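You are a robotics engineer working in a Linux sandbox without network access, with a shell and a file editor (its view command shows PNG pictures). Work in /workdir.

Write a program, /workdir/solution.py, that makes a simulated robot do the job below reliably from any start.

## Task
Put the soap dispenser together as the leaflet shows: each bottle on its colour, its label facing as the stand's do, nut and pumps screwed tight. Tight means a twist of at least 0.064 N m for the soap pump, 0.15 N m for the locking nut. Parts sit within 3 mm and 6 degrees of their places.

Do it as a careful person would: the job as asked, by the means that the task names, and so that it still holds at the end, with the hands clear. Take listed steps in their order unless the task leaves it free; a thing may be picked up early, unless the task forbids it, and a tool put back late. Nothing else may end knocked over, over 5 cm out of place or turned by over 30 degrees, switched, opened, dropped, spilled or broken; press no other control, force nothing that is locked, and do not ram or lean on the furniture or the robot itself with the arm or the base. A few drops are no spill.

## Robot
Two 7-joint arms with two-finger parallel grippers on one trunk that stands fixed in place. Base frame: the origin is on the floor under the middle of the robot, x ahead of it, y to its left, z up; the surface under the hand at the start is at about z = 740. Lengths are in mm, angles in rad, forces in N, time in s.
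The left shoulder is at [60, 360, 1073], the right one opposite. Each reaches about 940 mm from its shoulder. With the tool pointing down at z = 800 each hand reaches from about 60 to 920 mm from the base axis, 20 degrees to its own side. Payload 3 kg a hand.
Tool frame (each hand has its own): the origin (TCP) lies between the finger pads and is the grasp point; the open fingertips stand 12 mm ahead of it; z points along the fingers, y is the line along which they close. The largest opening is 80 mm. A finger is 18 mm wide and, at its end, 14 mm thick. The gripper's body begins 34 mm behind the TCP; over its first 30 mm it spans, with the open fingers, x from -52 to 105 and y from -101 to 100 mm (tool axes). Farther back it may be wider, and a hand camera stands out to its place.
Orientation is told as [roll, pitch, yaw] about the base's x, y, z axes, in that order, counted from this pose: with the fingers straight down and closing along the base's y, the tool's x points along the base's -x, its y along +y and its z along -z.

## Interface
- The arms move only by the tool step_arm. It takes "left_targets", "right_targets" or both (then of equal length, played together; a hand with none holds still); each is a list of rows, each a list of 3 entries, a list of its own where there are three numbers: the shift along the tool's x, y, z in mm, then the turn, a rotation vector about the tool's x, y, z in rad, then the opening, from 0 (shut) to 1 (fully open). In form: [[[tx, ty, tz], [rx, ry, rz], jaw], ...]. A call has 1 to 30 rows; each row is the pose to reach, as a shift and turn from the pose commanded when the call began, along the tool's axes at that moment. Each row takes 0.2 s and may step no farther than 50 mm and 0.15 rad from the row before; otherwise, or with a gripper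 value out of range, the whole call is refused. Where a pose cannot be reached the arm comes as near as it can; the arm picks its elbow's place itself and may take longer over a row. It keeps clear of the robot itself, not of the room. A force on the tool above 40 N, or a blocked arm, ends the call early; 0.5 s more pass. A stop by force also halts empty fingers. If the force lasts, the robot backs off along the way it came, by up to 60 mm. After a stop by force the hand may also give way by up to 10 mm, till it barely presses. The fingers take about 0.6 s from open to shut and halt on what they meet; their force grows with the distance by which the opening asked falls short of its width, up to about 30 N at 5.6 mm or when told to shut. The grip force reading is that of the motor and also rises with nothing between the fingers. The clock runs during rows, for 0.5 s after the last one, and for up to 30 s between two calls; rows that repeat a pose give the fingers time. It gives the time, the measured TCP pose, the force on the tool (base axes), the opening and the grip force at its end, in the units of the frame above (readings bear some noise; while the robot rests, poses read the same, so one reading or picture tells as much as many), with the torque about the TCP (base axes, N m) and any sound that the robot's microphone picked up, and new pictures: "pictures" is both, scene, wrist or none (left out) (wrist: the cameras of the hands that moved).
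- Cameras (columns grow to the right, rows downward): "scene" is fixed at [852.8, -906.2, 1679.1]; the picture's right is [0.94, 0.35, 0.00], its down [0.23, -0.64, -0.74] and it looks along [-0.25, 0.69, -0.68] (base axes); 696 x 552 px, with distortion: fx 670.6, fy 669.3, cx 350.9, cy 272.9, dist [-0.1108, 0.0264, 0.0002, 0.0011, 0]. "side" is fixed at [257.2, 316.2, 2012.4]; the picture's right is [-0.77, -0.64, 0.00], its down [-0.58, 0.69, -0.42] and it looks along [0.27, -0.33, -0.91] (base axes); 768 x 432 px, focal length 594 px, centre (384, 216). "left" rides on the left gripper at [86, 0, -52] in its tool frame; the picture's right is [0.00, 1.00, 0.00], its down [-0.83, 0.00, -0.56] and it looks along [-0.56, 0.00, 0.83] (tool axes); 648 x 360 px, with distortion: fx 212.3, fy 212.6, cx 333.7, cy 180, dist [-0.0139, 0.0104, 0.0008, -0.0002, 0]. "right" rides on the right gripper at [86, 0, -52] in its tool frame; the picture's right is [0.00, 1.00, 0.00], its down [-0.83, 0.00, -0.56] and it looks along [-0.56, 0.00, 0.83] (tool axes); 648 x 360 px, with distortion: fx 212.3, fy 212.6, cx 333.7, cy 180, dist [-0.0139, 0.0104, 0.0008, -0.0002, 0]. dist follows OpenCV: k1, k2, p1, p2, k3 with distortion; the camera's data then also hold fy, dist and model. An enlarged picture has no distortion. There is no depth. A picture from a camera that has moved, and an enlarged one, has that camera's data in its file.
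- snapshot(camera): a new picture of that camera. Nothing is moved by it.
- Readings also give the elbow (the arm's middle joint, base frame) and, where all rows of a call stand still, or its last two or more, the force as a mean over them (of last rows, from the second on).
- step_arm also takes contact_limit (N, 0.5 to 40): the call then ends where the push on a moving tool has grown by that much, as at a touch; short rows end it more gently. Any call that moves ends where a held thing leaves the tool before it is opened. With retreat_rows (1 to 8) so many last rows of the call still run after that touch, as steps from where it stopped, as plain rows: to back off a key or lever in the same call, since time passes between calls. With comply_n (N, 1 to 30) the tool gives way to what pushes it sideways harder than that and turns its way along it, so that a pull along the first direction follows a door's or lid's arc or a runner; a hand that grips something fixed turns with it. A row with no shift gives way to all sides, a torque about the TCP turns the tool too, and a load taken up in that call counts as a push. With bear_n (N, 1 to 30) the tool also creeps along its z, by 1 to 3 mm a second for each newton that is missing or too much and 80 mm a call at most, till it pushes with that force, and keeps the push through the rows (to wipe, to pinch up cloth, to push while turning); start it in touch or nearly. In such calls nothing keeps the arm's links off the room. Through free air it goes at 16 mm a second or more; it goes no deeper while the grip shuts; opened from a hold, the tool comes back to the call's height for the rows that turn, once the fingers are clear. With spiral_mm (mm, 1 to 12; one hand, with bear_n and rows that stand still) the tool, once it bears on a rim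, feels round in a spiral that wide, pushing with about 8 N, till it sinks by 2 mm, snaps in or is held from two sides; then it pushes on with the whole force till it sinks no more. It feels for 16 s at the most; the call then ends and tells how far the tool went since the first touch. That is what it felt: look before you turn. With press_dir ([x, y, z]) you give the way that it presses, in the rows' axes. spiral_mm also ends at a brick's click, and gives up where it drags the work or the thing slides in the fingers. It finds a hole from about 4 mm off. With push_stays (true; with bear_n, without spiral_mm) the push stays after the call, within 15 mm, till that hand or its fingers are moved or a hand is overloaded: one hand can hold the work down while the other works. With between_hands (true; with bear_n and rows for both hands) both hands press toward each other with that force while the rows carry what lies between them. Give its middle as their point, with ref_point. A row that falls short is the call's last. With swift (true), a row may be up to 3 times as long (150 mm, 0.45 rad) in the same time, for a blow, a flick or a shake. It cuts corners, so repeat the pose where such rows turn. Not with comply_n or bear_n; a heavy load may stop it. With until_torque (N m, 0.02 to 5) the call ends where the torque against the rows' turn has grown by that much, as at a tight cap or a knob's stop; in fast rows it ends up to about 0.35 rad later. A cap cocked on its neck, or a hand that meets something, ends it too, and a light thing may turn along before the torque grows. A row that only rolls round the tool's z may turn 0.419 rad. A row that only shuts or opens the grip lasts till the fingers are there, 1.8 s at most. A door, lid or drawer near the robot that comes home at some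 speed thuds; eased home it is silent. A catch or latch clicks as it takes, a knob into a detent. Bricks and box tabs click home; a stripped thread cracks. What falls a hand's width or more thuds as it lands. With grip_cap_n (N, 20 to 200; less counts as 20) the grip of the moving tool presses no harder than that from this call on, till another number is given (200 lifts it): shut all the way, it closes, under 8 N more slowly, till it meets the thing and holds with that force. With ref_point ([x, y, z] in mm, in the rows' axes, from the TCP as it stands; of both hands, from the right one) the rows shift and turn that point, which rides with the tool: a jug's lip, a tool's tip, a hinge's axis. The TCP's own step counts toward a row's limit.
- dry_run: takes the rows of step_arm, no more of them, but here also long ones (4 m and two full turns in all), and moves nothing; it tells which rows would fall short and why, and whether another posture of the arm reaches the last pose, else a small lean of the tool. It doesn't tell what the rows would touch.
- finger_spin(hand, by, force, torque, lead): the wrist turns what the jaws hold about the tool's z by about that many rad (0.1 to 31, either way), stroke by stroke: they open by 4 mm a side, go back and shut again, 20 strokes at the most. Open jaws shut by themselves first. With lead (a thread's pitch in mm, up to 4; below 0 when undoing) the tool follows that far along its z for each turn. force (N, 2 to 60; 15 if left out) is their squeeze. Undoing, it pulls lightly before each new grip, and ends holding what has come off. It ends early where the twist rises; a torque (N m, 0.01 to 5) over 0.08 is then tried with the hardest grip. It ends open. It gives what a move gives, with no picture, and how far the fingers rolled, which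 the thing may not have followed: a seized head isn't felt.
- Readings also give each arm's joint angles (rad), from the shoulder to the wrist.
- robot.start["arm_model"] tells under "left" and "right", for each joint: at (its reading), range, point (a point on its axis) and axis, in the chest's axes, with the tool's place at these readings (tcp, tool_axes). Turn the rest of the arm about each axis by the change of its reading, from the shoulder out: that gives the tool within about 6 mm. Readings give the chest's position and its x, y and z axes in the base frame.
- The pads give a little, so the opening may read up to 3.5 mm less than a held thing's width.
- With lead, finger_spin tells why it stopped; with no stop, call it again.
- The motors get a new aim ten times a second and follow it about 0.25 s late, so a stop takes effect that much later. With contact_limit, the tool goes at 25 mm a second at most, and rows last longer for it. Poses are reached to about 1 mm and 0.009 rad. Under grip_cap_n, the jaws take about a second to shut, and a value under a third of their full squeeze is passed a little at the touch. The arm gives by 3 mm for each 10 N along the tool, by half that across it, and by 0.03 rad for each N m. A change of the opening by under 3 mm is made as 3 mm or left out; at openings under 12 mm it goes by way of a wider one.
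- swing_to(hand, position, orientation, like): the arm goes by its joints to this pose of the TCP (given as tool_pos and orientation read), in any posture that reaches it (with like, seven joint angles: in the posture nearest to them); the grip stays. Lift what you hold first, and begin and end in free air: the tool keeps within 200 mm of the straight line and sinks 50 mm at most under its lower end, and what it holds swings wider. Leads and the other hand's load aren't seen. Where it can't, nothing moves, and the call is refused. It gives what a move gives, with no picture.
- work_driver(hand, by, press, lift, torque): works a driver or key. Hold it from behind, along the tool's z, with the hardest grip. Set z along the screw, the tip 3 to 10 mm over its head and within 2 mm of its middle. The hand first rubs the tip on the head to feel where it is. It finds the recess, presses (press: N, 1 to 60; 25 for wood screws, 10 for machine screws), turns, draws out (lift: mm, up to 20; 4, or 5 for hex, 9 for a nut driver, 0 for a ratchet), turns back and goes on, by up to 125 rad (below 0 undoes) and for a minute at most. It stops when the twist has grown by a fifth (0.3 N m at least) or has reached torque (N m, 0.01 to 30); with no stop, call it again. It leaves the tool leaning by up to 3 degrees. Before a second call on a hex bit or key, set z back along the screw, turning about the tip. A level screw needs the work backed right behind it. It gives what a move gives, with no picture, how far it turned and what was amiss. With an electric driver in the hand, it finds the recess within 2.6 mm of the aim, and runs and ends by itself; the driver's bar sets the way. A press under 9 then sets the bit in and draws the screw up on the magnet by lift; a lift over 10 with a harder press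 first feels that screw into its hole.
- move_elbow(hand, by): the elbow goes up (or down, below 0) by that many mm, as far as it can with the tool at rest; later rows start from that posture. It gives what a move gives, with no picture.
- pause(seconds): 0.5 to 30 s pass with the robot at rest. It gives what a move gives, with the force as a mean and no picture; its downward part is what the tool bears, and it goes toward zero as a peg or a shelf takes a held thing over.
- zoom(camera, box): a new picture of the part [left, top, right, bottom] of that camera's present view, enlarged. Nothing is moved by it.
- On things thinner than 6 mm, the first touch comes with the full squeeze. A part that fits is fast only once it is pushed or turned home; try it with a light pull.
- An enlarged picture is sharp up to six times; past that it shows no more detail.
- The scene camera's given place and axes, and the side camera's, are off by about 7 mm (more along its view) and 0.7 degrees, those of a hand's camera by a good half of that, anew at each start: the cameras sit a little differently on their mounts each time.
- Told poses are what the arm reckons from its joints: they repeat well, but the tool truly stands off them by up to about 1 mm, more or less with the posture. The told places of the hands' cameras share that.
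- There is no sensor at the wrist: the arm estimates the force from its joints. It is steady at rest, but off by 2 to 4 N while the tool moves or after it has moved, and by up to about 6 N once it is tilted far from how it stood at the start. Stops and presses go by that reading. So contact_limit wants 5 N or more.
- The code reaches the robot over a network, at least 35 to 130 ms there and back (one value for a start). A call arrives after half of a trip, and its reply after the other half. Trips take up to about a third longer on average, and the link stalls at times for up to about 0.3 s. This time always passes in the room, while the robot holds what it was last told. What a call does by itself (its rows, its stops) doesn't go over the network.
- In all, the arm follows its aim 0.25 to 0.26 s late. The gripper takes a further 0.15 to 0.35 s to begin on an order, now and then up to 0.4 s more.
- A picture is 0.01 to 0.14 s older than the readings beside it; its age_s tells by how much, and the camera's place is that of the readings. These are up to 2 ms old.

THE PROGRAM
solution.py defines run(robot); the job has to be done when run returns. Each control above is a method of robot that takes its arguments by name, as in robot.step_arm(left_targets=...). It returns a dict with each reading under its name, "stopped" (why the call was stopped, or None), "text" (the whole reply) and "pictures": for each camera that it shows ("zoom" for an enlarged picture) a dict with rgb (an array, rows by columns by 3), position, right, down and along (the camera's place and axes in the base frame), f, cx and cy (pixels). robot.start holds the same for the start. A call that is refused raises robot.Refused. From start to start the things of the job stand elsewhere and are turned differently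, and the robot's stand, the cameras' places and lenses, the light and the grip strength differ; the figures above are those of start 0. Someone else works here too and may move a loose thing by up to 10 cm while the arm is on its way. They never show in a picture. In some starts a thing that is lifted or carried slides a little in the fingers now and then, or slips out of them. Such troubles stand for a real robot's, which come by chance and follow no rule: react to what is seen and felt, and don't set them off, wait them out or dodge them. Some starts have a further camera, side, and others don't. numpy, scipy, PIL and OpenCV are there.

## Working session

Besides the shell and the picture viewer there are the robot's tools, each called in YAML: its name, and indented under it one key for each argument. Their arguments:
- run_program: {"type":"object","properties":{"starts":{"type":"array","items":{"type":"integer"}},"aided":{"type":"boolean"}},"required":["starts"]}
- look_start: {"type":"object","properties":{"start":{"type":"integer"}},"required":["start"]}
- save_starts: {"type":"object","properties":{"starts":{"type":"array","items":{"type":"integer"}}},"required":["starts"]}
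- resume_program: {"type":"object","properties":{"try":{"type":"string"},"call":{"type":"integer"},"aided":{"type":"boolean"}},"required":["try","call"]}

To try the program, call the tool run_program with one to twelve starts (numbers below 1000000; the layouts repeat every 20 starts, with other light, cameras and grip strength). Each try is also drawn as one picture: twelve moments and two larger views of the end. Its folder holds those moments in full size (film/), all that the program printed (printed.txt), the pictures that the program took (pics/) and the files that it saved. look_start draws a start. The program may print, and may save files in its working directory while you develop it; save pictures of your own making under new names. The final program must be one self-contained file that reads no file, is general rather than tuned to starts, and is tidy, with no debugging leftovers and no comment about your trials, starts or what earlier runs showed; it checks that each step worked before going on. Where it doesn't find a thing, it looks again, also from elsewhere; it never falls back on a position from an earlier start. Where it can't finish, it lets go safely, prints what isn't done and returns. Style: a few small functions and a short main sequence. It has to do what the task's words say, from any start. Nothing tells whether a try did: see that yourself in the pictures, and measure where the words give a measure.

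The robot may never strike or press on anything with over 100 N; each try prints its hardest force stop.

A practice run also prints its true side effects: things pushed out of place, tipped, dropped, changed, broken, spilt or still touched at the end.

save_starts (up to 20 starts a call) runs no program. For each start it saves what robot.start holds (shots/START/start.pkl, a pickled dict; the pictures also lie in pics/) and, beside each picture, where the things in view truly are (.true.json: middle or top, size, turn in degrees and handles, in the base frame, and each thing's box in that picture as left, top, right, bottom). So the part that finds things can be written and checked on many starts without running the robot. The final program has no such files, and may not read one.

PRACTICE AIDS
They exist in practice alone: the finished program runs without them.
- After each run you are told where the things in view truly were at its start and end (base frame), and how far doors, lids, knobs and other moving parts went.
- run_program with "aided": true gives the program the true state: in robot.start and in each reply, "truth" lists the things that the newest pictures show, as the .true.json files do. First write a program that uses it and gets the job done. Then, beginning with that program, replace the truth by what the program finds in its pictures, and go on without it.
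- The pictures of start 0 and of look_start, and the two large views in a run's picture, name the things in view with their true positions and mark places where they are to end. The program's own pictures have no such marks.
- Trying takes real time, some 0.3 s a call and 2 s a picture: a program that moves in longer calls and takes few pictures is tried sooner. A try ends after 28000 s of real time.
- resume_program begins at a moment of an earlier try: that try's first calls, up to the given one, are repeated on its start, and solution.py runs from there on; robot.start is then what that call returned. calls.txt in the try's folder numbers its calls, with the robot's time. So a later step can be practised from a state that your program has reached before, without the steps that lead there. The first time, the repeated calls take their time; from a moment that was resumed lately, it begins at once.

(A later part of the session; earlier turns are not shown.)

```bash
cd /workdir && cat src/d_arm* src/e_plan*
```

```text
# ---------------------------------------------------------------- kinematics

class Chain:
    """Forward and inverse kinematics of one arm, for batches of postures."""

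    def __init__(self, model, chest):
        self.zero = np.array(model["at"])
        self.low, self.high = np.array(model["range"]).T
        self.points = carry(chest, np.array(model["point"] + [model["tcp"]]))
        self.axes = unit(np.array(model["axis"])) @ chest[:3, :3].T
        self.tool = chest[:3, :3] @ Rotation.from_matrix(np.array(model["tool_axes"]).T).as_matrix()

    def forward(self, q):
        """The tool's poses, and the joints' points and axes."""
        R, at = np.tile(np.eye(3), (len(q), 1, 1)), np.tile(self.points[0], (len(q), 1))
        points, axes = [], []
        for axis, link, angle in zip(self.axes, np.diff(self.points, axis=0), (q - self.zero).T[..., None, None]):
            points.append(at)
            axes.append(R @ axis)
            K = np.cross(np.eye(3), axis)
            R = R @ (np.eye(3) + np.sin(angle) * K + (1 - np.cos(angle)) * (K @ K))
            at = at + R @ link
        T = np.tile(np.eye(4), (len(q), 1, 1))
        T[:, :3, :3], T[:, :3, 3] = R @ self.tool, at
        return T, np.stack(points, 1), np.stack(axes, 1)

    def follow(self, q, goals, steps=8, relax=0.0):
        """The postures that q leads to at the goals, and their room to the joints' ends (below 0: out of reach)."""
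        low = np.maximum(self.low, [-9, -9, -9, 0.62, -9, -9, -9])
        high = np.minimum(self.high, [9, 9, 9, 9, 9, 2.6, 9])
        for step in range(steps + 1):
            T, points, axes = self.forward(q)
            turn = np.cross(T[:, :3, :3], goals[:, :3, :3], axis=1).sum(2) / 2
            facing = (T[:, :3, :3] * goals[:, :3, :3]).sum((1, 2)) > 1
            error = np.c_[(goals[:, :3, 3] - T[:, :3, 3]) / 300, np.where(facing[:, None], turn, unit(turn))]
            if step == steps:
                return q, np.where(length(error) < 0.004, np.minimum(q - low, high - q).min(1), -length(error))
            J = np.concatenate([np.cross(axes, T[:, None, :3, 3] - points) / 300, axes], 2)
            ease = np.exp(3 * (low - q)) - np.exp(3 * (q - high)) - 0.15 * q * [0, 0, 1, 0, 0.3, 0, 0]
            ease *= relax * (step < steps - 4)
            error -= np.einsum("nji,nj->ni", J, ease)
            move = ease + (J @ np.linalg.solve(np.swapaxes(J, 1, 2) @ J + 0.003 * np.eye(6), error[..., None]))[..., 0]
            q = np.clip(q + move / np.maximum(1, abs(move).max(1) / 0.5)[:, None], low, high)

    def solve(self, goals):
        """A roomy, elbow-up posture for each goal."""
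        way = goals[:, :3, 3] - 150 * goals[:, :3, 2] - self.points[0]
        bearing, sense = np.arctan2(way[:, 1], way[:, 0]), self.axes[0, 2]
        heading = np.arctan2(-goals[:, 1, 0] - goals[:, 0, 1], goals[:, 1, 1] - goals[:, 0, 0])
        middle = (self.low[6] + self.high[6]) / 2
        seed = np.tile([0, 0.3, 0, 2.0, 0, 0.9, 0.0], (len(goals), 1))
        seed[:, 0] = sense * bearing
        seed[:, 6] = middle + wrapped(sense * (bearing - heading) - middle)
        q, room = self.follow(seed, goals, 20, 0.5)
        for elbow in (0.9, -0.9):
            cramped = np.flatnonzero(room < 0.3)
            other, more = self.follow(seed[cramped] + [elbow, 0.3, -elbow, 0, 0, 0, 0], goals[cramped], 20, 0.5)
            better = more > room[cramped]
            q[cramped[better]], room[cramped[better]] = other[better], more[better]
        return q, room

    def wound(self, q):
        """How far the wrist stands clockwise of the middle of its range."""
        return (q[..., 6] - (self.low[6] + self.high[6]) / 2) * (self.axes[6] @ self.tool[:, 2])

    def forearm(self, q):
        """Points from the elbow to the wrist."""
        points = self.forward(q)[1]
        return np.linspace(points[:, 3], points[:, 4], 6, axis=1)


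# ---------------------------------------------------------------- planning

TABLE = 740
TABLE_TOP = pose(TABLE * Z), [block(2000, 2000, -300, 0)]
CLEAR = TABLE + 195     # a height above everything but the leaflet
BLOCKED = 100           # what a pose costs at least if it touches something or is out of reach
PUSH = 30               # how far spreading fingers push a part
LEEWAY = np.array([5, 9, 3, 0.14, 0.17, 0.14])      # how far the open hand may stand off a grip


def balls(prisms, small=2.0, step=7):
    """Balls (x, y, z, radius) that line prisms."""
    found = []
    for x, y, z0, z1, a, b, r in prisms:
        half = np.array([a, b, (z1 - z0) / 2])
        radius = min(max(r, small), half.min())
        cells = grid(*(np.linspace(-1, 1, int(np.ceil(2 * h / max(step, radius))) + 1) for h in half - radius))
        centres = cells[abs(cells).max(1) == 1] * (half - radius) + (x, y, (z0 + z1) / 2)
        found.append(np.c_[centres, np.full(len(centres), radius)])
    return np.vstack(found)


FINGER_BALLS = balls(fingers(0), 1, 9)
HAND_BALLS = np.r_[FINGER_BALLS, balls([block(20, 101, -42, -34)], 4, 11), balls(HAND[1:3], 3, 14),
                   balls([HAND[0], *HAND[3:]], 20), np.insert(outline(rod(40, -111, -111), step=9)[0], 3, 4, 1)]


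def hand_balls(T, opening, load=None):
    """The centres and radii of the balls of a hand and its load (in the tool's frame), for a batch of poses."""
    own = HAND_BALLS
    if load:
        extra = balls(load[1], 4, 14)
        own = np.r_[own, np.c_[carry(load[0], extra[:, :3]), extra[:, 3]]]
    side = np.sign(own[:, 1]) * (np.arange(len(own)) < len(FINGER_BALLS))
    return carry(T, own[:, :3] + np.multiply.outer(opening, np.outer(side / 2, Y))), own[:, 3]


def risk(centres, radii, bodies, rises=(0,)):
    """A cost for each set of balls that grows as they near bodies, there or on their way straight up."""
    cost, (x, y, z) = np.zeros(len(centres)), np.float32(np.moveaxis(centres, -1, 0)).copy()
    reach = np.float32(radii + 15)
    for T, prisms in bodies:
        corners = carry(T, np.vstack([grid((u - a, u + a), (v - b, v + b), ends) for u, v, *ends, a, b, _ in prisms]))
        low, high, gap = corners.min(0), corners.max(0), np.full(len(centres), 15.0)
        sets, near = np.nonzero((x > low[0] - reach) & (x < high[0] + reach) & (y > low[1] - reach) & (y < high[1] + reach)
                                & (z < high[2] + reach) & (cost < 4 * BLOCKED)[:, None])
        for rise in rises:
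            gaps = distance(centres[sets, near] + rise * Z, [(T, prisms)]) - radii[near]
            np.minimum.at(gap, sets, gaps)
            sets, near = sets[gap[sets] > -8], near[gap[sets] > -8]
        cost += (3 if prisms is GROUND else 10) * (1 / gap.clip(1) - 1 / 15) + (gap < 1) * (BLOCKED + 20 * (1 - gap))
    return cost


def hand_risk(T, opening, bodies):
    opening, cost = np.broadcast_to(opening, len(T)), np.full(len(T), np.inf)
    downward = np.flatnonzero(T[:, 2, 2] < -0.25)
    for some in np.array_split(downward, len(downward) // 400 + 1):
        cost[some] = risk(*hand_balls(T[some], opening[some]), bodies, (0, 10, 22, 40, 70)) + 2 * (1 + T[some, 2, 2])
    return cost


def posture_cost(arm, q, room, bodies):
    """What speaks against postures: joints near their ends, or a forearm near something."""
    cramp = np.where(room > 0.1, 0.6 / room.clip(0.1), BLOCKED + 10 + 3000 * (-room).clip(0))
    return cramp + risk(arm.chain.forearm(q), np.full(6, 75), bodies)


def reaching(arm, T, cost, bodies, count=150):
    """The costs of tool poses with those of the arm's postures added, and these postures. Dear ones are only tried in need."""
    order, total, q = np.argsort(cost), np.full(len(T), np.inf), np.zeros((len(T), 7))
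    for chosen in (order[:min(count, (cost < 4 * BLOCKED).sum())], order[count:(cost < BLOCKED).sum()]):
        q[chosen], room = arm.chain.solve(T[chosen])
        total[chosen] = cost[chosen] + posture_cost(arm, q[chosen], room, bodies)
        if total.min() < BLOCKED:
            break
    return total, q


@dataclass
class Grip:
    T: np.ndarray       # the tool's pose in the part's frame
    width: float
    cost: float
    firm: bool          # whether it holds the part truly enough to fit it
    skew: float = 0     # how far the shutting fingers are to turn the part
    off: np.ndarray = field(default_factory=lambda: np.zeros(6))    # how the open hand stands off T
    spare: float = 9    # how much wider than needed it opens

    @property
    def opening(self):
        return self.width + self.spare + 2 * abs(self.off[1])

    @property
    def taking(self):
        return self.T @ pose(self.off[:3], self.off[3:] + self.skew * Z) if self.skew or self.off.any() else self.T

    def holding(self, taking):
        """The tool's pose in the part's frame once the shutting fingers have drawn the part straight."""
        off = inverse(self.T) @ taking
        return self.T @ pose(off[:3, 3] * (1, 0, 1), turn_of(off) * Y)


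def side_grips(height, width, back, spins, tilts, cost=0.0, firm=True, roll=0, skew=0):
    """Grips across a part's axis, with the tool tilted away from that axis."""
    tools = pose(height * Z) @ attitudes(spins, np.add(tilts, 180), roll) @ pose(-back * Z)
    return [Grip(T, width, cost, firm, np.radians(skew)) for T in tools]


def grips(shape, T):
    """All the ways to hold a part that has this pose."""
    up = T[2, :3]
    level = ROUND + np.degrees(np.arctan2(up[1], up[0]))
    slant = np.outer((-1, 1), (8, 20, 35, 45, 55, 65, 75, 90, 105, 115, 125, 135)).ravel()
    if shape is BAR:
        return [Grip(pose(y * Y) @ grip.T, 51.5, abs(y) / 10, True, off=np.r_[aside * Y, 0, 0, 0])
                for y in (0, -31, 31, -85, 85) for aside in (-9, 0, 9) for grip in side_grips(15.5, 0, 0, (90, 270), 0)]
    if shape is NUT:
        steep = np.r_[0, slant[abs(slant) < 60]]
        if abs(up[2]) < 0.5:
            return side_grips(7.5, 24, 7.5, level, slant, 2) + [
                grip for width, roll in ((28, 0), (24, 90)) for skew in (0, -30, 30) for grip in
                side_grips(7.5, width, 7.5, level, (-120, -90, -60, 60, 90, 120), 4 + abs(skew) / 8, False, roll, skew)]
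        return (side_grips(7.5, 24, 7.5, level, 0) + side_grips(7.5, 24, 7.5, level, slant, 2)
                + side_grips(12, 24, 7.5, level, steep, 3) + side_grips(3, 24, 7.5, level, steep + 180, 3))
    if shape is PUMP:
        collar = side_grips(85, 30, 4.5, level, 0) + side_grips(85, 30, 4.5, level, slant, 1)
        if up[2] > 0.7:
            return collar
        lengthwise = [grip for skew in (0, -15, 15, -28, 28) for grip in
                      side_grips(95.5, 41 + abs(skew) / 4, 16.5, level, (-90, 90), 3 + abs(skew) / 5, False, 90, skew)]
        tube = [grip for height in (63, 46, 28, 10) for skew in (0, -25, 25) for grip in
                side_grips(height, 5 + abs(skew) / 3, 8, level[::12], slant, 8 + abs(skew) / 6 - height / 20, False, 0, skew)]
        return collar + lengthwise + tube
    return (side_grips(90, 42, 4, ROUND[::6], 0) + side_grips(113, 22, 3, level, 0, 5)
            + [grip for height in (90, 78, 50, 20, 6) for grip in side_grips(height, 42, 4, ROUND[::6], slant, 2 + abs(height - 78) / 20)])


def shunning(part, tools):
    """A cost for tool poses that are like those of grips that failed."""
    return sum(10 * np.exp(-np.square((tools - failed) / (0.6, 0.6, 0.6, 15)).sum((1, 2))) for failed in part.failures)


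def taking_costs(part, options, bodies, arms):
    """For each arm, what it costs to take the part by each of the grips, and its postures there."""
    tools = part.T @ [grip.taking for grip in options]
    cost = hand_risk(tools, [grip.opening for grip in options], [*bodies, part.body]) + 4 * abs(tools[:, 2, 1])
    if options[0].width == 0:
        cost = np.maximum(cost, hand_risk(tools, 80, bodies))
    cost += [grip.cost + 2 * np.square(grip.off / LEEWAY).sum() for grip in options]
    return map(np.array, zip(*(reaching(arm, tools, cost + shunning(part, tools), bodies) for arm in arms)))


def eased(part, options, bodies, arms):
    """Grips that are a little off the best of these, so as to get at a part in a tight spot."""
    random = np.random.default_rng(len(part.failures))

    def varied(grip, stride):
        step = random.normal(0, stride, 7)
        return replace(grip, off=np.clip(grip.off + step[:6] * LEEWAY, -LEEWAY, LEEWAY), spare=np.clip(grip.spare + 6 * step[6], 3, 14))

    families = [[grip] for grip in options]
    for keep, stride in ((24, 0.5), (18, 0.4), (12, 0.3), (8, 0.2), (6, 0.15), (4, 0.1), (4, 0)):
        cost, _ = taking_costs(part, sum(families, []), bodies, arms)
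        cost = cost.min(0).reshape(len(families), -1)
        options = [families[i][cost[i].argmin()] for i in np.argsort(cost.min(1))[:keep]]
        families = [[varied(grip, size) for size in np.linspace(0, 1.4 * stride, 360 // keep)] for grip in options]
    return options


@dataclass
class Move:
    arm: "Arm"
    grip: Grip
    goal: np.ndarray        # where the part is to stand
    postures: tuple         # the arm's, as it takes the part and as it sets it down
    cost: float


def access(part, bodies, arms):
    """What it costs at least to take a part, up to the cost of a blocked grip."""
    return min(next(taking_costs(part, grips(part.shape, part.T), bodies, arms)).min(), BLOCKED)


def parting(part, width, fitting):
    """How wide the hand opens to leave a part. A standing pump's nozzle has to pass between the pads."""
    return 48 if fitting and part.shape is PUMP else width + 9


def plan_move(part, goals, bodies, arms, fitting):
    """The cheapest way to take a part and set it at one of the goals, or None."""
    options = [grip for grip in grips(part.shape, part.T) if grip.firm or not fitting]
    options = [grip for goal in goals[:1] for grip, cost in zip(options, hand_risk(
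        goal @ [grip.T for grip in options], [grip.opening for grip in options], [TABLE_TOP])) if cost < 2 * BLOCKED]
    if not options:
        return None
    costs, starts = taking_costs(part, options, bodies, arms)
    if costs.min() > 16 and not fitting:
        options = eased(part, options, bodies, arms)
        costs, starts = taking_costs(part, options, bodies, arms)
    chosen = np.argsort(costs.min(0))[:np.clip((costs.min(0) < BLOCKED).sum(), 1, 1500 // len(goals))]
    which, where = grid(chosen, range(len(goals))).astype(int).T
    tools = np.vstack([goals @ options[i].holding(options[i].taking) for i in chosen])
    setting = hand_risk(tools, [parting(part, options[i].width, fitting) for i in which], bodies)
    moves = []
    for arm, cost, start in zip(arms, costs, starts):
        total, end = reaching(arm, tools, cost[which] + setting, bodies)
        total += 0.3 * abs(start[which] - arm.joints).max(1) + 0.3 * abs(start[which] - end).max(1)
        best = total.argmin()
        moves.append(Move(arm, options[which[best]], goals[where[best]], (start[which[best]], end[best]), total[best]))
    return min((move for move in moves if move.cost < BLOCKED), key=lambda move: move.cost, default=None)


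def pushes(part, ahead):
    """Grips of no width that set the shut fingers behind a part: spreading them pushes it ahead."""
    aside, found = np.cross(Z, ahead), []
    tools = attitudes(np.degrees(np.arctan2(aside[1], aside[0])) + np.array([0, 180]), np.arange(144, 217, 12))
    for off, height in grid((0, -5, 5, -10, 10), (9, 14, 23, 34)):
        line = (*part.middle[:2], part.hull[:, 2].min() + height) + off * aside - np.outer(range(150), ahead)
        for rear in line[distance(line, [part.body]) < 0][-1:]:
            found += [Grip(T, 0, abs(off) / 3 + (height + back) / 10, False) for back in (23, 31)
                      for T in inverse(part.T) @ pose(rear - back * ahead) @ tools @ pose(-7 * Z)]
    return found


def plan_push(part, bodies, arms):
    """The cheapest way to push a part toward where it is easier to take, or None."""
    def gap(shift):
        return distance(part.hull + shift, [body for body in bodies if body[1] is not GROUND]).min()

    def prospect(way):
        undoing = way @ part.pushed < -PUSH ** 2 / 3
        return undoing, way[0] / 10 + sum(access(replace(part, T=pose(times * way) @ part.T), bodies, arms) for times in (1, 2, 4))

    ways = [way for way in point(attitudes(ROUND[::2]), PUSH * X) if min(gap(way / 2), gap(way)) > min(gap(0), 0) - 4]
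    for way in sorted(ways, key=prospect):
        if options := pushes(part, unit(way)):
            options = eased(part, options, bodies, arms)
            costs, starts = taking_costs(part, options, bodies, arms)
            arm, best = np.unravel_index(costs.argmin(), costs.shape)
            if costs.min() < BLOCKED:
                return Move(arms[arm], options[best], pose(way) @ part.T, (starts[arm, best],), costs.min())
    return None


def resting_places(part, board, bodies, tilt):
    """Poses at free spots of the table where a part may be set down with its axis at that angle from the vertical.

    If it has been set out before to no avail, they lie toward the middle, where both arms reach.
    """
    axis = part.T[:3, 2]
    tipping = spun(unit(np.cross(Z, axis + 1e-3 * X)), tilt - np.arccos(axis[2].clip(-1, 1)))
    attitude = tipping @ pose(turn=turn_of(part.T)) @ pose(np.negative(part.shape.middle))
    spots = np.r_[grid((-280, -260, -240), np.arange(-440, 441, 20), 0), grid(np.arange(-220, 0, 20), (-440, -400, 400, 440), 0)]
    spots = carry(board, spots) * (1, 1, 0) + (TABLE - carry(attitude, part.shape.hull)[:, 2].min()) * Z
    others = [body for body in bodies if body[1] is not GROUND]
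    if part.aside:
        spots = spots[abs(spots[:, 1]) < 260]
    liking = distance(spots, others).clip(0, 160) - abs(spots[:, 0] - 520) / 8 - abs(spots[:, 1] - part.T[1, 3]) / 12
    places = (pose(spots[apart(spots, liking, 110, 4)])[:, None] @ attitudes(ROUND[::2]) @ attitude).reshape(-1, 4, 4)
    hulls = carry(places, part.shape.hull)
    return places[(distance(hulls, others).min(1) > 30) & (distance(hulls, [(board, GROUND[1:])]).min(1) > 20)]


def way_up(arm, T, q, bodies):
    """The pose and posture by which the arm best comes to T from the clear height, or leaves it."""
    centres, radii = arm.balls(T)
    shifts = grid((0, -35, -70), (0, -45, 45), max(0, CLEAR - (centres[:, 2] - radii).min()))
    q, room = arm.chain.follow(np.tile(q, (len(shifts), 1)), pose(shifts) @ T, 14)
    cost = posture_cost(arm, q, room, bodies) + length(shifts[:, :2]) / 12
    cost += np.max([risk(*arm.balls(pose(share * shifts) @ T), bodies) for share in (0.2, 0.4, 0.6, 0.8, 1)], 0)
    return pose(shifts[cost.argmin()]) @ T, q[cost.argmin()]


def way_out(arm, bodies):
    """The pose to which the open hand best backs away from a part: along its fingers, straight up or in between."""
    shifts = 30 * unit(np.linspace(-arm.aim[:3, 2], Z, 4))
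    cost = np.max([risk(*arm.balls(pose(share * shifts) @ arm.aim), bodies) for share in (0.25, 0.5, 0.75)], 0)
    cost += risk(*arm.balls(pose(shifts) @ arm.aim), bodies, (0, 10, 22, 40)) + np.linspace(0, 2, 4)
    return pose(shifts[cost.argmin()]) @ arm.aim


def detour(arm, end, bodies):
    """No posture if the straight swing from the arm's posture to the end is clear, else one to swing through."""
    def cost(*postures):
        q = np.vstack([np.linspace(a, b, 4 + int(6 * abs(b - a).max()))[1:] for a, b in zip(postures, postures[1:])])[:-1]
        tools = arm.chain.forward(q)[0]
        centres, radii = arm.balls(tools)
        sag = tools[[0, -1], 2, 3].min() - tools[:, 2, 3]
        return (risk(centres, radii + 8, bodies) + risk(arm.chain.forearm(q), np.full(6, 75), bodies) + sag.clip(0) / 5).max()

    if cost(arm.joints, end) < 5:
        return []
    middle = (arm.joints + end) / 2
    shifts = grid((0, -80, -160), 0, (50, 120, 200))
    vias, _ = arm.chain.follow(np.tile(middle, (len(shifts), 1)), pose(shifts) @ arm.chain.forward(middle[None])[0])
    return [vias[np.argmin([cost(arm.joints, via, end) for via in vias] + length(shifts) / 100)]]
```

```bash
cd /workdir && cat src/f_robot* src/g_bench*
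```

```text
# ---------------------------------------------------------------- an arm

DOWN = spun(Y, np.pi)


class Mishap(Exception):
    """A step didn't go as it should."""


class Arm:
    def __init__(self, robot, readings, name):
        self.robot, self.readings, self.name, self.side = robot, readings, name, 1 if name == "left" else -1
        chest = pose(readings["chest position"], turn_of(np.transpose(readings["chest axes"])))
        self.chain, self.lens = Chain(readings["arm_model"][name], chest), readings["pictures"][name]
        self.camera = inverse(self.T) @ told_pose(self.lens)
        self.mount = pose()     # how the camera truly stands off its told place
        self.aim, self.opening = self.T, 80     # as last asked for
        self.load = None        # what it holds: the pose in the tool's frame, and the prisms
        self.park = pose((330, 560 * self.side, 1080), -0.5 * self.side * Z) @ DOWN

    def read(self, name):
        return np.array(self.readings[f"{self.name}_{name}"], float)

    @property
    def T(self):
        return pose(self.read("tool_pos"), Rotation.from_euler("xyz", self.read("orientation")).as_rotvec()) @ DOWN

    @property
    def joints(self):
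        return self.read("joint angles")

    @property
    def width(self):
        return float(self.read("grip_width"))

    @property
    def twist(self):
        return self.read("torque")[2]

    @property
    def caught(self):
        """Whether more than a part's weight pulls the hand down."""
        return self.read("contact_force")[2] < -11

    @property
    def wound(self):
        return self.chain.wound(self.joints)

    def bodies(self):
        return [(self.T, HAND + fingers(self.width))]

    def balls(self, T):
        return hand_balls(T, self.width, self.load)

    def call(self, control, **arguments):
        try:
            reply = getattr(self.robot, control)(**arguments)
        except self.robot.Refused as refusal:
            raise Mishap(f"the {self.name} arm refused: {refusal}") from refusal
        self.readings.update(reply)
        return reply

    def step(self, rows, **options):
        """Play rows of shift, turn and opening; tells why they stopped early, if they did."""
        rows = [[np.float64(shift).tolist(), np.float64(turn).tolist(), min(float(opening) / 80, 1)] for shift, turn, opening in rows]
        stopped = self.call("step_arm", **{f"{self.name}_targets": rows}, **options)["stopped"]
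        self.aim = self.aim @ pose(*rows[-1][:2])
        if stopped or "bear_n" in options or self.short_of(self.aim) and length(self.read("contact_force")) < 5:
            self.aim = self.T
        return stopped

    def short_of(self, T):
        return length(self.T[:3, 3] - T[:3, 3]) > 3 or length(turn_of(inverse(self.T) @ T)) > 0.05

    def play(self, rows):
        if stopped := self.step(rows):
            raise Mishap(stopped)

    def gliding(self, T, stride):
        """Rows that lead straight to T by that many mm each."""
        way = inverse(self.aim) @ T
        shift, turn = way[:3, 3], turn_of(way)
        count = min(int(max(length(shift) / stride, length(turn) / 0.12)) + 1, 30)
        return [(shift * i / count, turn * i / count, self.opening) for i in range(1, count + 1)]

    def rolling(self, angle, advance=0):
        """Rows that roll the tool clockwise about its axis and advance along it."""
        return [(share * advance * Z, share * angle * Z, self.opening) for share in np.linspace(0, 1, int(abs(angle) / 0.41) + 2)[1:]]

    def move(self, T, stride=30):
        self.play(self.gliding(T, stride))

    def feel(self, T, stride):
        """Go straight toward T as far as the first touch; tells whether there was one."""
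        return self.step(self.gliding(T, stride), contact_limit=7)

    def lower(self, T, stride):
        """Feel down to T from straight above it."""
        self.move(pose((self.aim - T)[2, 3] * Z) @ T, 10)
        self.feel(T, stride)

    def swing(self, T, q):
        """Go by the joints; a swing that goes wide or dips is made in halves."""
        middle = (self.joints + q) / 2
        halfway = self.chain.forward(middle[None])[0][0]
        if length((halfway - (self.T + T) / 2)[:3, 3]) > 120 or halfway[2, 3] < min(self.T[2, 3], T[2, 3]) - 35:
            self.swing(halfway, middle)
        orientation = Rotation.from_matrix((T @ DOWN)[:3, :3]).as_euler("xyz")
        reply = self.call("swing_to", hand=self.name, position=T[:3, 3].tolist(), orientation=orientation.tolist(), like=q.tolist())
        self.aim = self.T if reply["stopped"] or self.short_of(T) else T
        if reply["stopped"]:
            raise Mishap(reply["stopped"])

    def set_jaws(self, opening, **options):
        self.opening = opening
        self.step([(0 * Z, 0 * Z, opening)], **options)

    def regrip(self, back):
        """Let go, roll back by that angle and take hold again."""
        wide, rows = self.width + 10, self.rolling(-back)
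        self.play([(0 * Z, 0 * Z, wide), *((shift, turn, wide) for shift, turn, _ in rows), rows[-1]])

    def spin(self, by, torque):
        """Turn what the jaws hold, stroke by stroke, and let go; tells whether the twist rose to that torque."""
        stopped = self.call("finger_spin", hand=self.name, by=by, force=60, torque=torque)["stopped"]
        self.aim, self.opening = self.T, self.width
        return "torque asked" in (stopped or "")

    def picture(self, low, high, wide=False):
        size = self.lens["rgb"].shape[1::-1]
        box = np.r_[np.clip(low, 0, np.subtract(size, 30)), np.clip(high, 30, size)].astype(int).tolist()
        return View(self.call("zoom", camera=self.name, box=box)["pictures"]["zoom"], self, wide)

    def overview(self, tiled=False):
        """A wide view of what lies under the hand and, if asked, closer views of its quarters."""
        corner, quarter = np.array([self.lens["cx"] - 216, 0]), np.array([216, 120])
        tiles = corner + quarter * grid((0, 1), (0, 1))[:4 * tiled]
        return [self.picture(corner, corner + 2 * quarter, True), *(self.picture(tile, tile + quarter) for tile in tiles)]

    def look_at_pads(self):
        view = self.look(carry(self.T, PADS.hull))
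        view.hand = []
        return view

    def look(self, points, margin=12):
        """A view that just takes in the points."""
        local = carry(inverse(self.T @ self.camera @ self.mount), points)
        pixels = self.lens["f"] * local[:, :2] / local[:, 2:].clip(10) + (self.lens["cx"], self.lens["cy"])
        border = max(margin * self.lens["f"] / np.median(local[:, 2]), 20)
        return self.picture(pixels.min(0) - border, pixels.max(0) + border)


# ---------------------------------------------------------------- the bench

BOARD = TABLE + 10.6
STATIONS = ((-280, 60, 410, 0), (-200, 260, 410, 0), (20, 480, 410, -1.57), (40, 170, 410, -2.97), (-10, 110, 300, -1.57))
NEAR = pose(45 * Z)


@dataclass(eq=False)
class Part:
    name: str
    shape: Shape
    heights: tuple          # over the board, at which its middle is looked for
    T: np.ndarray = None    # as last seen
    place: tuple = None     # where it belongs, in the stand's frame
    lost: bool = True
    aside: bool = False     # whether it has been set out in the open
    pushed: tuple = (0, 0, 0)       # how it was last pushed
    failures: list = field(default_factory=list)    # the tool's poses in grips that failed

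    @property
    def body(self):
        return self.T, self.shape.solids

    @property
    def middle(self):
        return point(self.T, self.shape.middle)

    @property
    def hull(self):
        return carry(self.T, self.shape.hull)

    @property
    def upright(self):
        """Its pose with any lean taken out."""
        return pose(self.middle, np.arctan2(self.T[1, 0], self.T[0, 0]) * Z) @ pose(np.negative(self.shape.middle))


class Bench:
    """What is known of the things on the table, and how the arms get about between them."""

    def __init__(self, robot):
        readings = dict(robot.start)
        self.arms = [Arm(robot, readings, name) for name in ("left", "right")]
        self.board = pose((680, 0, BOARD))      # the middle of the work area, till the board is found
        self.stand, self.leaflet = Part("stand", STAND, (11,)), Part("leaflet", LEAFLET, (2,))
        self.bottles = [Part(f"{colour} bottle", shape, (10, 21, 39, 50)) for colour, shape in BOTTLES.items()]
        self.bar = Part("locking bar", BAR, (15, 4), place=(0, 0, 98.9))
        self.nut = Part("locking nut", NUT, (-2, 7, 16), place=(0, -118, 114))
        self.pumps = [Part("pump", PUMP, range(7, 100, 9)) for _ in PLACES]
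        self.things = [self.stand, self.leaflet, self.bar, *self.bottles, self.nut, *self.pumps]
        self.loose = [*self.bottles, self.bar, self.nut, *self.pumps]     # in the order in which they are fitted

    def bodies(self, *but):
        return [(self.board, GROUND), (self.board, RACK.solids),
                *(thing.body for thing in self.things if not thing.lost and thing not in but)]

    def seat(self, part):
        return self.stand.T @ pose(part.place)

    def join(self, part):
        """Count a fitted part as a piece of the stand from now on."""
        spin = turn_of(inverse(self.stand.T) @ part.upright) * (part.shape is PUMP)
        self.stand.shape = self.stand.shape.joined(part.shape, pose(part.place, spin * Z))
        self.things.remove(part)
        self.loose.remove(part)

    def travel(self, arm, T, q, *but):
        """Swing the arm to a pose in free air, with the other arm out of the way."""
        other = self.arms[arm is self.arms[0]]
        if T is not arm.park:
            self.park(other)
        if arm.T[2, 3] < CLEAR - 20:
            self.rise(arm, 0, *but)
        for via in detour(arm, q, self.bodies(*but) + other.bodies()):
            arm.swing(arm.chain.forward(via[None])[0][0], via)
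        arm.swing(T, q)

    def park(self, arm):
        if length(arm.T[:3, 3] - arm.park[:3, 3]) > 20:
            self.travel(arm, arm.park, arm.chain.solve(arm.park[None])[0][0])

    def hover(self, arm, T, q, *but):
        self.travel(arm, *way_up(arm, T, q, self.bodies(*but)), *but)

    def rise(self, arm, height, *but):
        if height:
            arm.move(pose(height * Z) @ arm.aim, 15)
        arm.move(way_up(arm, arm.aim, arm.joints, self.bodies(*but))[0])

    def visit(self, arm, eyes, yaws):
        """Bring the camera, with the tool pointing down, to the first of these places that it can; tells if it did."""
        tools = pose(eyes, np.multiply.outer(yaws, Z)) @ DOWN @ pose(-arm.camera[:3, 3])
        cost, q = reaching(arm, tools, hand_risk(tools, arm.width, self.bodies()), self.bodies())
        for i in np.flatnonzero(cost < 6)[:1]:
            self.travel(arm, tools[i], q[i])
            return True
        return False

    def stations(self):
        """Bring the cameras to places all round the table; yields the arm, and whether it is high up."""
        for arm in self.arms:
            for x, y, z, yaw in STATIONS:
                if self.visit(arm, carry(self.board, grid((x, x - 50, x - 100), y * arm.side, z)), yaw * arm.side):
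                    yield arm, z > 400

    def look_round(self, centre):
        arm, views = self.arms[int(centre[1] < 0)], []
        for yaw in arm.side * np.array([0.8, -0.45, -1.7, -2.95, -4.2]):
            eyes = centre * (1, 1, 0) + carry(spun(Z, yaw), grid((-200, -140, -80, -30), 0, BOARD + 370))
            if self.visit(arm, eyes, yaw):
                views += [*arm.overview(), arm.look(centre[None], 130)]
        return views

    def look_from_front(self, part):
        arm = min(self.arms, key=lambda arm: length(arm.T[:3, 3] - part.middle))
        return [arm.look(part.hull)] if self.visit(arm, part.middle + grid(-200, 0, (210, 260)), 0) else []

    def find_board(self):
        for arm, _ in self.stations():
            evidence = Evidence(arm.overview(), [])
            T = guesses(WORKPLACE, evidence, grid(np.arange(400, 950, 4), np.arange(-400, 400, 4), BOARD + 11), 2)[0]
            if evidence.of(WORKPLACE, T) > 0.2:
                return T
        raise Mishap("the stand isn't to be seen")

    def survey(self):
        """Find the stand and set the cameras true by it; gives views of the whole table."""
        for arm in self.arms:
            arm.mount = pose()
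        self.board, views, pads = self.find_board(), [], []
        for arm, high in self.stations():
            views += arm.overview(tiled=high)
            pads.append(arm.look_at_pads())
        wide = [view for view in views if view.wide]
        T, share = calibrate(self.board, wide, self.arms, 4, 12)
        if share < 0.4:
            raise Mishap("the stand isn't seen clearly")
        for arm in self.arms:
            zero_on_pads(arm, [view for view in pads if view.arm is arm])
        self.board, _ = calibrate(T, wide, self.arms, 0.01, 2)
        self.stand.T, self.stand.lost = self.board, False
        return views

    def spot(self, thing, views, reach=np.inf):
        """Look for a thing in the views, within reach of where it was; tells whether it is there."""
        step, others = {LEAFLET: 12, BAR: 4, NUT: 7}.get(thing.shape, 9), self.bodies(thing)
        heights = thing.heights if thing.T is None or thing.shape.flat else range(-2, 145, 9)
        spots = carry(self.board, grid(np.arange(120 if thing is self.leaflet else -430, 300, step), np.arange(-600, 600, step), heights))
        if thing.T is not None:
            spots = spots[length((spots - thing.middle)[:, :2]) < reach]
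            spots = spots[abs(distance(spots, others) - 30) < 29]
        T, score = find(thing.shape, views, spots, others, thing.T) if len(spots) else (None, -1)
        if score > 0.08:
            thing.T, thing.lost = self.grounded(thing, T), False
        return not thing.lost

    def spot_at_seat(self, thing, views):
        """Tells whether a thing is at a free seat for its kind, where others hide much of it; that becomes its place."""
        for owner in [part for part in self.loose if part.shape is thing.shape and part.place]:
            T, share = fit(thing.shape, self.seat(owner) @ pose(3 * Z), views, self.bodies(thing))
            if share > thing.shape.crisp + 0.1:
                thing.T, thing.lost, thing.place, owner.place = T, False, owner.place, thing.place
                break
        return not thing.lost

    def grounded(self, thing, T):
        """A pose raised out of the ground, or set down on it if it is just over it with nothing in between."""
        hull, (ground, *others) = carry(T, thing.shape.hull), self.bodies(thing)
        gap = distance(hull, [ground]).min()
        floats = gap < 12 and distance(hull - np.outer((gap / 2, gap), Z)[:, None], others).min() > -1
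        return pose(-gap * Z) @ T if gap < 0 or floats or thing is self.stand else T

    def turn_right(self, thing, views):
        """Settle which way round a thing stands; tells how sure that is."""
        thing.T, sure = orient(thing.shape, thing.T, views, self.bodies(thing))
        return sure

    def take_stock(self):
        """Find everything and give each part its place; of the pumps, those that are easier to get at come first."""
        views = self.survey()
        for thing in self.things[1:]:
            self.spot(thing, views)
        for thing in [thing for thing in self.loose if not thing.lost and self.turn_right(thing, views) < 0.3]:
            self.search(thing)
        evidence, paint = Evidence(views, []), grid((0, 6, 11), (-8, 0, 8), 11)
        places = max(permutations(PLACES), key=lambda places: sum(
            evidence.at(colour, carry(self.stand.T, paint + y * Y)).sum() for colour, y in zip(HUES, places)))
        self.loose[-3:] = sorted(self.pumps, key=lambda pump: BLOCKED if pump.lost else access(pump, self.bodies(pump), self.arms))
        for bottle, y, pump, neck in zip(self.bottles, places, self.loose[-3:], PLACES):
            bottle.place, pump.place = (0, y, 10.4), (0, neck, 41.4)
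        return True

    def search(self, thing):
        """Look for a thing round where it was last seen, then all over the table; tells how sure its way round is."""
        thing.lost, thing.aside = True, False
        views = [] if thing.T is None else self.look_round(thing.middle.clip(None, (np.inf, np.inf, BOARD + 60)))
        if not (views and (self.spot(thing, views, 200) or self.spot_at_seat(thing, views))):
            views = [view for arm, high in self.stations() for view in arm.overview(tiled=high)]
            if not self.spot(thing, views):
                self.stand.lost = True
                raise Mishap(f"the {thing.name} isn't to be seen")
        return self.turn_right(thing, views)

    def find_lost(self):
        for thing in self.things:
            if thing.lost:
                self.search(thing)

    def refit(self, part, views):
        """Correct a part's pose by the close views that have it in sight; it is lost if the last doesn't show it there."""
        shape, others = part.shape, self.bodies(part)
        views = [view for view in views if view.has_in_sight(shape, part.T, others)]
        if views:
            T, share = fit(shape, part.T, views, others, (3, 3, 1.5, 0.06, 0.06, 0.08))
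            if part.T[2, 2] > 0.99:
                plumb, plumb_share = fit(shape, part.upright, views, others, (3, 3, 0.2, 1e-4, 1e-4, 0.08))
                T = plumb if plumb_share > share - 0.08 or part is self.stand else T
            part.lost = shown(shape, T, views[-1:], others) < shape.crisp
            if part.lost:
                raise Mishap(f"the {part.name} isn't where it was")
            part.T = self.grounded(part, T)

    def check_stand(self, arm):
        self.refit(self.stand, [arm.look(self.stand.hull)])
```

```bash
cd /workdir && cat src/h_work*
```

```text
# ---------------------------------------------------------------- taking and putting

def close_in(bench, arm, part, tool_at, q):
    """Bring the open hand round a part, looking at it on the way; tool_at gives the tool's pose for where the part is.

    Gives the views, or nothing if they show that there is no room for the hand.
    """
    bench.hover(arm, NEAR @ tool_at(), q)
    views = [arm.look(part.hull)]
    bench.refit(part, views)
    arm.move(NEAR @ tool_at(), 10)
    views.append(arm.look(part.hull))
    bench.refit(part, views)
    tool = tool_at()
    if hand_risk(tool[None], arm.opening, bench.bodies(part))[0] > BLOCKED + 50:
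        return bench.rise(arm, 0)
    arm.lower(tool, 5)
    if arm.short_of(tool):
        raise Mishap(f"the hand met something on its way to the {part.name}")
    return views


def take(bench, part, arm, grip):
    """Shut the hand on the part that it stands round, and lift it unless it holds on to the stand."""
    there, held = arm.aim, inverse(grip.holding(inverse(part.T) @ arm.T))
    arm.set_jaws(0)
    if arm.width < 0.8 or abs(arm.width - grip.width) > (4.5 if grip.firm else 12):
        raise Mishap(f"the fingers didn't get hold of the {part.name}")
    arm.move(pose(9 * Z) @ there, 10)
    if arm.caught:
        arm.move(there, 5)
        arm.set_jaws(parting(part, arm.width, True))
        bench.stand.lost = True
        raise Mishap(f"the {part.name} is stuck")
    arm.load = held, part.shape.solids
    bench.rise(arm, 86 if part.shape is PUMP and part.T[2, 2] > 0.7 else 36, part)


def check_load(bench, part, arm):
    """See how the part sits in the fingers now; tells whether it can still be there."""
    shape, tool, held, others = part.shape, arm.T, arm.load[0], bench.bodies(part)
    part.T = tool @ held
    view = arm.look(part.hull)
    if not view.has_in_sight(shape, part.T, others):
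        return True

    def slid(step):
        return pose(step[..., :3], step[..., 3:]) @ held

    (small, small_share), (wide, wide_share) = (
        align(shape, [view], lambda step, view: (tool @ slid(step), view.T), slack, spreads, others) for slack, spreads in (
            ((0.7, 0.5, 0.7, 0.003, 0.003, 0.003), (1, 0.7, 0.5, 0.4, 0.4)),
            ((1.5, 0.5, 1.5, 0.01, 0.08, 0.01), (4, 3, 2, 2, 1.4, 1, 0.7, 0.5, 0.4, 0.4))))
    now, clear = slid(wide if wide_share > small_share + 0.04 else small), max(small_share, wide_share) > 0.8 * shape.crisp
    if clear and length(carry(tool @ now, shape.hull) - part.hull).max() > 1.5:
        part.T, arm.load = tool @ now, (now, shape.solids)
    return clear


def put(bench, part, arm, goal, q, fitting):
    """Set the held part down at the goal, let go and look at it. A goal on the stand goes with the stand."""
    on_stand = inverse(bench.stand.T) @ goal

    def tool_at_goal():
        if not check_load(bench, part, arm) and fitting or arm.width < 0.8:
            raise Mishap(f"the {part.name} has slipped")
        if fitting:
            bench.check_stand(arm)
        return bench.stand.T @ on_stand @ inverse(arm.load[0])

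    above = pose(105 * Z) if fitting and part.shape is PUMP else NEAR
    bench.hover(arm, above @ goal @ inverse(arm.load[0]), q, part)
    arm.move(above @ tool_at_goal(), 12)
    tool = tool_at_goal()
    arm.lower(pose((-2.5 if fitting else -7) * Z) @ tool, 3.5)
    if fitting and arm.T[2, 3] > tool[2, 3] + 3.2:
        tool = tool_at_goal()
        arm.step([(0 * Z, 0 * Z, 0)] * 3, bear_n=8, spiral_mm=4, press_dir=(-arm.T[2, :3]).tolist())
        if arm.T[2, 3] > tool[2, 3] + 3.2:
            bench.stand.lost = True
            raise Mishap(f"the {part.name} doesn't go in")
    part.T, arm.load = arm.T @ arm.load[0], None
    arm.set_jaws(parting(part, arm.width, fitting))
    withdraw(bench, part, arm)
    if fitting:
        bench.check_stand(arm)


def back_off(bench, arm):
    """Take the open hand a little away from a part. If it catches on it, it goes back and opens wider."""
    there = arm.aim
    for _ in range(3):
        arm.move(way_out(arm, bench.bodies()), 10)
        if not arm.caught:
            return arm.move(pose(20 * Z) @ arm.aim)
        arm.move(there, 5)
        arm.set_jaws(arm.opening + 6)
    raise Mishap("the hand is caught")


def withdraw(bench, part, arm):
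    """Leave a part, looking at it on the way."""
    back_off(bench, arm)
    views = [arm.look(part.hull)]
    bench.rise(arm, 0)
    views.append(arm.look(part.hull))
    bench.refit(part, views)
    T, sure = orient(part.shape, part.T, views, bench.bodies(part))
    if sure > 0.6 and part.shape is not NUT:
        part.T = T


def recover(bench, part, arm, origin, q):
    """After a mishap, put back what the hand still holds and leave it empty in free air."""
    arm.set_jaws(arm.opening)
    if arm.load and arm.width > 0.8:
        try:
            bench.rise(arm, max(0, CLEAR - 20 - carry(arm.T @ arm.load[0], part.shape.hull)[:, 2].min()), part)
            return put(bench, part, arm, origin, q, False)
        except Mishap:
            if arm.load:
                arm.feel(pose(-200 * Z) @ arm.T, 7)
    if arm.load:
        part.T, arm.load = arm.T @ arm.load[0], None
    arm.set_jaws(max(arm.opening, arm.width + 9 * (arm.opening == 0)))
    bench.rise(arm, np.clip(CLEAR - arm.T[2, 3], 0, 45))


def relocate(bench, part, move, fitting):
    take(bench, part, move.arm, move.grip)
    put(bench, part, move.arm, move.goal, move.postures[1], fitting)


def push(bench, part, move):
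    """Spread the fingers that stand behind a part; where it ends up has to be seen anew."""
    move.arm.play([(0 * Z, 0 * Z, opening) for opening in np.linspace(move.grip.opening, 80, 7)[1:]])
    move.arm.set_jaws(move.grip.opening)
    part.T, part.pushed, part.lost = move.goal, (move.goal - part.T)[:3, 3], True
    bench.rise(move.arm, 45)


def carry_out(bench, part, move, action, *arguments):
    """Bring the hand to a part as planned and act on it; tells whether there was a plan to try."""
    if move:
        arm, grip, origin = move.arm, move.grip, part.T
        arm.set_jaws(grip.opening, grip_cap_n=200)
        try:
            if close_in(bench, arm, part, lambda: part.T @ grip.taking, move.postures[0]):
                origin = part.T
                action(bench, part, move, *arguments)
        except Mishap:
            part.failures.append(origin @ grip.taking)
            recover(bench, part, arm, origin, move.postures[0])
            part.lost = True
            raise
    return bool(move)


def shift(bench, part, goals, fitting):
    """Move a part to the handiest of the goals; tells whether there was a way to try."""
    return carry_out(bench, part, plan_move(part, goals, bench.bodies(part), bench.arms, fitting), relocate, fitting)


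def set_out(bench, part):
    """Move a part to an open place. If the hand can't get at it, move a loose part that lies near, or else push it."""
    near = [thing for thing in bench.loose if thing is part or length(thing.middle - part.middle) < 220 and not thing.aside]
    for thing in sorted(near, key=lambda thing: length(thing.middle - part.middle)):
        for tilt in np.radians({PUMP: [90], BAR: [0], NUT: [0, 105, 180]}.get(thing.shape, [0, 90])):
            if shift(bench, thing, resting_places(thing, bench.board, bench.bodies(thing), tilt), False):
                thing.aside = True
                return
    if not carry_out(bench, part, plan_push(part, bench.bodies(part), bench.arms), push):
        part.lost = True
        raise Mishap(f"the hand can't get at the {part.name}")


def sits_at(part, goals, play=0.0):
    """Whether a part is at one of the goals, or at most by the play below it. A thread leaves no doubt sideways."""
    ends, leeway = (np.array([part.shape.middle]), (8, 8, 3.5)) if part.shape in THREADS else (part.shape.hull, 3.5)
    off = carry(part.T, ends) - carry(goals, ends)
    off[..., 2] -= off[..., 2].clip(-play, 0)
    return not part.lost and part.T[2, 2] > 0.99 and length(off / leeway).mean(1).min() < 1


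def bring(bench, part, goals, play=0.0):
    """Make one move that brings a part nearer to one of the goals; tells whether it is there."""
    if not sits_at(part, bench.seat(part) @ goals, play) and not shift(bench, part, bench.seat(part) @ goals, True):
        set_out(bench, part)
    return sits_at(part, bench.seat(part) @ goals, play)


# ---------------------------------------------------------------- screwing

@dataclass
class Thread:
    turns: int
    stroke: float       # how far the hand goes back for a new grip
    height: float       # of the tool on the part
    width: float
    passing: float      # the opening at which the pads pass all of the part
    squeeze: float      # N
    tight: float        # N m, with a margin over what is asked


THREADS = {NUT: Thread(6, 1.5 * np.pi, 13.3, 24, 38, 200, 0.35), PUMP: Thread(2, np.pi, 89.5, 30, 52, 20, 0.12)}
TRAVEL = 6      # how far a nut or a pump goes down its thread
OVERTURN = 0.33     # how far past its whole turns a pump ends up
WRIST = 2.4     # how far the wrist is turned from the middle of its range


def aim_nozzle(arm, angle):
    """Ease a pump off its thread, spin it clockwise and set it back: it ends up pointing the way it is set on."""
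    rest, goal = arm.aim[2, 3], wrapped(arm.wound + angle)
    arm.play(arm.rolling(-0.1, -3) + arm.rolling(-0.4, -3))
    if arm.T[2, 3] < rest + 1.5:
        arm.play(arm.rolling(-0.3))
    if arm.T[2, 3] > rest + 1.5:
        arm.play(arm.rolling(0, -4))
        arm.play(arm.rolling(goal - arm.wound))
    arm.play(arm.rolling(0, arm.aim[2, 3] - rest))


def check_hold(arm, thread):
    if abs(arm.width - thread.width) > 3:
        raise Mishap("the fingers have lost their hold")


def run_down(arm, thread, lowest):
    """Turn the held part in quick strokes till just short of the thread's end, or till it hardly turns twice running."""
    whole, stops = 2 * np.pi * thread.turns, 0
    left = whole - 0.15
    while left > 0.05 and stops < 2:
        if WRIST - arm.wound < min(left, 0.8):
            arm.regrip(thread.stroke)
        check_hold(arm, thread)
        before, stroke = arm.wound, min(left, WRIST + 0.2 - arm.wound)
        advance = np.clip(arm.aim[2, 3] - lowest, 0, TRAVEL * stroke / whole)
        stopped = arm.step(arm.rolling(stroke, advance), until_torque=0.25)
        turned = arm.wound - before if stopped else stroke
        left, stops = left - turned, stops + 1 if stopped and turned < 0.6 else 0


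def tighten_nut(arm, thread, lowest):
    """Take the nut as deep as the bar allows and twist it home; tells whether it bore the torque twice.

    Where the pads slip first, the margin on that torque is cut down, and a last twist gives all that they can.
    """
    arm.set_jaws(thread.width + 10)
    arm.play(arm.rolling(min(0, -arm.wound)))
    centre, torque, borne = (*arm.aim[:2, 3], lowest), thread.tight, 0

    def bears(angle, twist):
        arm.move(pose(centre - arm.aim[:3, 3]) @ arm.aim)
        return arm.spin(angle, twist)

    for _ in range(6):
        if not bears(np.pi, torque):
            torque = max(0.78 * torque, 0.6 * thread.tight)
        elif (borne := borne + 1) == 2:
            break
    if torque < thread.tight:
        bears(1.2, thread.tight)
    return borne == 2


def tighten_pump(arm, thread):
    """Twist the pump by small steps till the torque rises, and let go; tells whether the torque let go of was enough."""
    readings = [arm.twist]
    while arm.twist - min(readings[-8:]) < thread.tight + 0.07 and len(readings) < 24:
        if arm.wound > WRIST + (0.3 if len(readings) > 1 else -0.7):
            arm.regrip(np.pi)
        check_hold(arm, thread)
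        arm.play(arm.rolling(0.06))
        readings.append(arm.twist)
    arm.set_jaws(thread.width + 14)
    return readings[-1] - arm.twist > thread.tight


def screw_home(arm, part, thread, lowest):
    for attempt in range(4):
        if attempt % 2 == 0:
            run_down(arm, thread, lowest)
        if tighten_nut(arm, thread, lowest) if part.shape is NUT else tighten_pump(arm, thread):
            return
        arm.set_jaws(0)
    raise Mishap(f"the {part.name} doesn't get tight")


def plan_screwing(bench, part, thread):
    """The best arm to screw a part, its tool's pose in the part's frame, and its posture."""
    holds = pose(thread.height * Z) @ attitudes(ROUND[::2], 180)
    tools, options = part.upright @ holds, []
    for arm in bench.arms:
        cost, q = reaching(arm, tools, hand_risk(tools, thread.passing, bench.bodies()) + shunning(part, tools), bench.bodies())
        cost += 0.3 * arm.chain.wound(q) + length(arm.T[:3, 3] - part.middle) / 300
        options.append((cost.min(), arm, holds[cost.argmin()], q[cost.argmin()]))
    return min(options, key=lambda option: option[0])[1:]


def open_up(bench, arm, opening):
    """Roll the hand round the part it has let go of to where it has most room, and open it that wide."""
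    rolls = -np.sign(arm.wound) * np.radians(ROUND[:12])
    cost = hand_risk(arm.aim @ spun(Z, rolls), opening, bench.bodies()) + abs(rolls) / 4
    arm.play(arm.rolling(rolls[cost.argmin()]))
    arm.set_jaws(opening)


def screw(bench, part):
    """Screw down a nut or a pump that rests on its thread; tells whether it is tight and at its seat."""
    thread, seat = THREADS[part.shape], bench.seat(part)
    arm, hold, q = plan_screwing(bench, part, thread)
    arm.set_jaws(thread.passing, grip_cap_n=thread.squeeze)

    def tool_at():
        return pose(max(0, (seat - part.upright)[2, 3]) * Z) @ part.upright @ hold

    try:
        if not (views := close_in(bench, arm, part, tool_at, q)):
            raise Mishap(f"there is no room for the hand at the {part.name}")
        arm.set_jaws(0)
        if part.shape is PUMP and part.T[2, 3] > seat[2, 3] + TRAVEL / 2:
            bench.turn_right(part, views)
            aim_nozzle(arm, turn_of(inverse(seat) @ part.upright)[2] - OVERTURN)
        screw_home(arm, part, thread, seat[2, 3] + thread.height)
        bench.stand.T = pose((arm.T - seat)[:3, 3] * (1, 1, 0)) @ bench.stand.T     # it slides along with the hand
        part.T = bench.seat(part)
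        open_up(bench, arm, thread.passing)
        withdraw(bench, part, arm)
        bench.check_stand(arm)
    except Mishap:
        part.failures.append(tool_at())
        arm.set_jaws(thread.passing - 4)
        back_off(bench, arm)
        bench.stand.lost = True
        raise
    return sits_at(part, bench.seat(part)[None])


# ---------------------------------------------------------------- the job

def make_way(bench, part):
    """Set a part out now if those that are fitted before it would bar the way to it; tells whether it is free."""
    bench.find_lost()
    earlier = bench.loose[:bench.loose.index(part)]
    bare = bench.bodies(part, *earlier)
    later = access(part, bare + [(bench.seat(other), other.shape.solids) for other in earlier], bench.arms)
    if later < 12 or later < min(access(part, bare, bench.arms) + 5, BLOCKED):
        return True
    set_out(bench, part)
    return False


def install(bench, part):
    """Take the next step in fitting a part; tells whether it is done."""
    bench.find_lost()
    if part.shape in THREADS:
        return bring(bench, part, pose(TRAVEL * Z) @ attitudes(ROUND), TRAVEL) and screw(bench, part)
    if part.shape is BAR:
        return bring(bench, part, attitudes((0, 180)))
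    return (bring(bench, part, attitudes(0))
            and (bench.turn_right(part, bench.look_from_front(part)) > 0.3 or bench.search(part) > 0.3)
            and sits_at(part, bench.seat(part)[None]))


def persist(name, tries, step, *arguments):
    """Repeat a step till it tells that it is done."""
    trouble = "it takes too many moves"
    for _ in range(tries):
        try:
            if step(*arguments):
                return
        except Mishap as mishap:
            trouble = mishap
    raise Mishap(f"at the {name}: {trouble}")


def run(robot):
    bench = Bench(robot)
    try:
        persist("first look", 3, bench.take_stock)
        for part in bench.loose[1:]:
            with suppress(Mishap):
                persist(part.name, 6, make_way, bench, part)
        for part in list(bench.loose):
            persist(part.name, 24, install, bench, part)
            bench.join(part)
        print("The dispenser is assembled.")
    except Mishap as mishap:
        print(f"Stopped {mishap}. Not fitted: {', '.join(part.name for part in bench.loose)}.")
    for arm in bench.arms:
        with suppress(Mishap):
            bench.park(arm)
```

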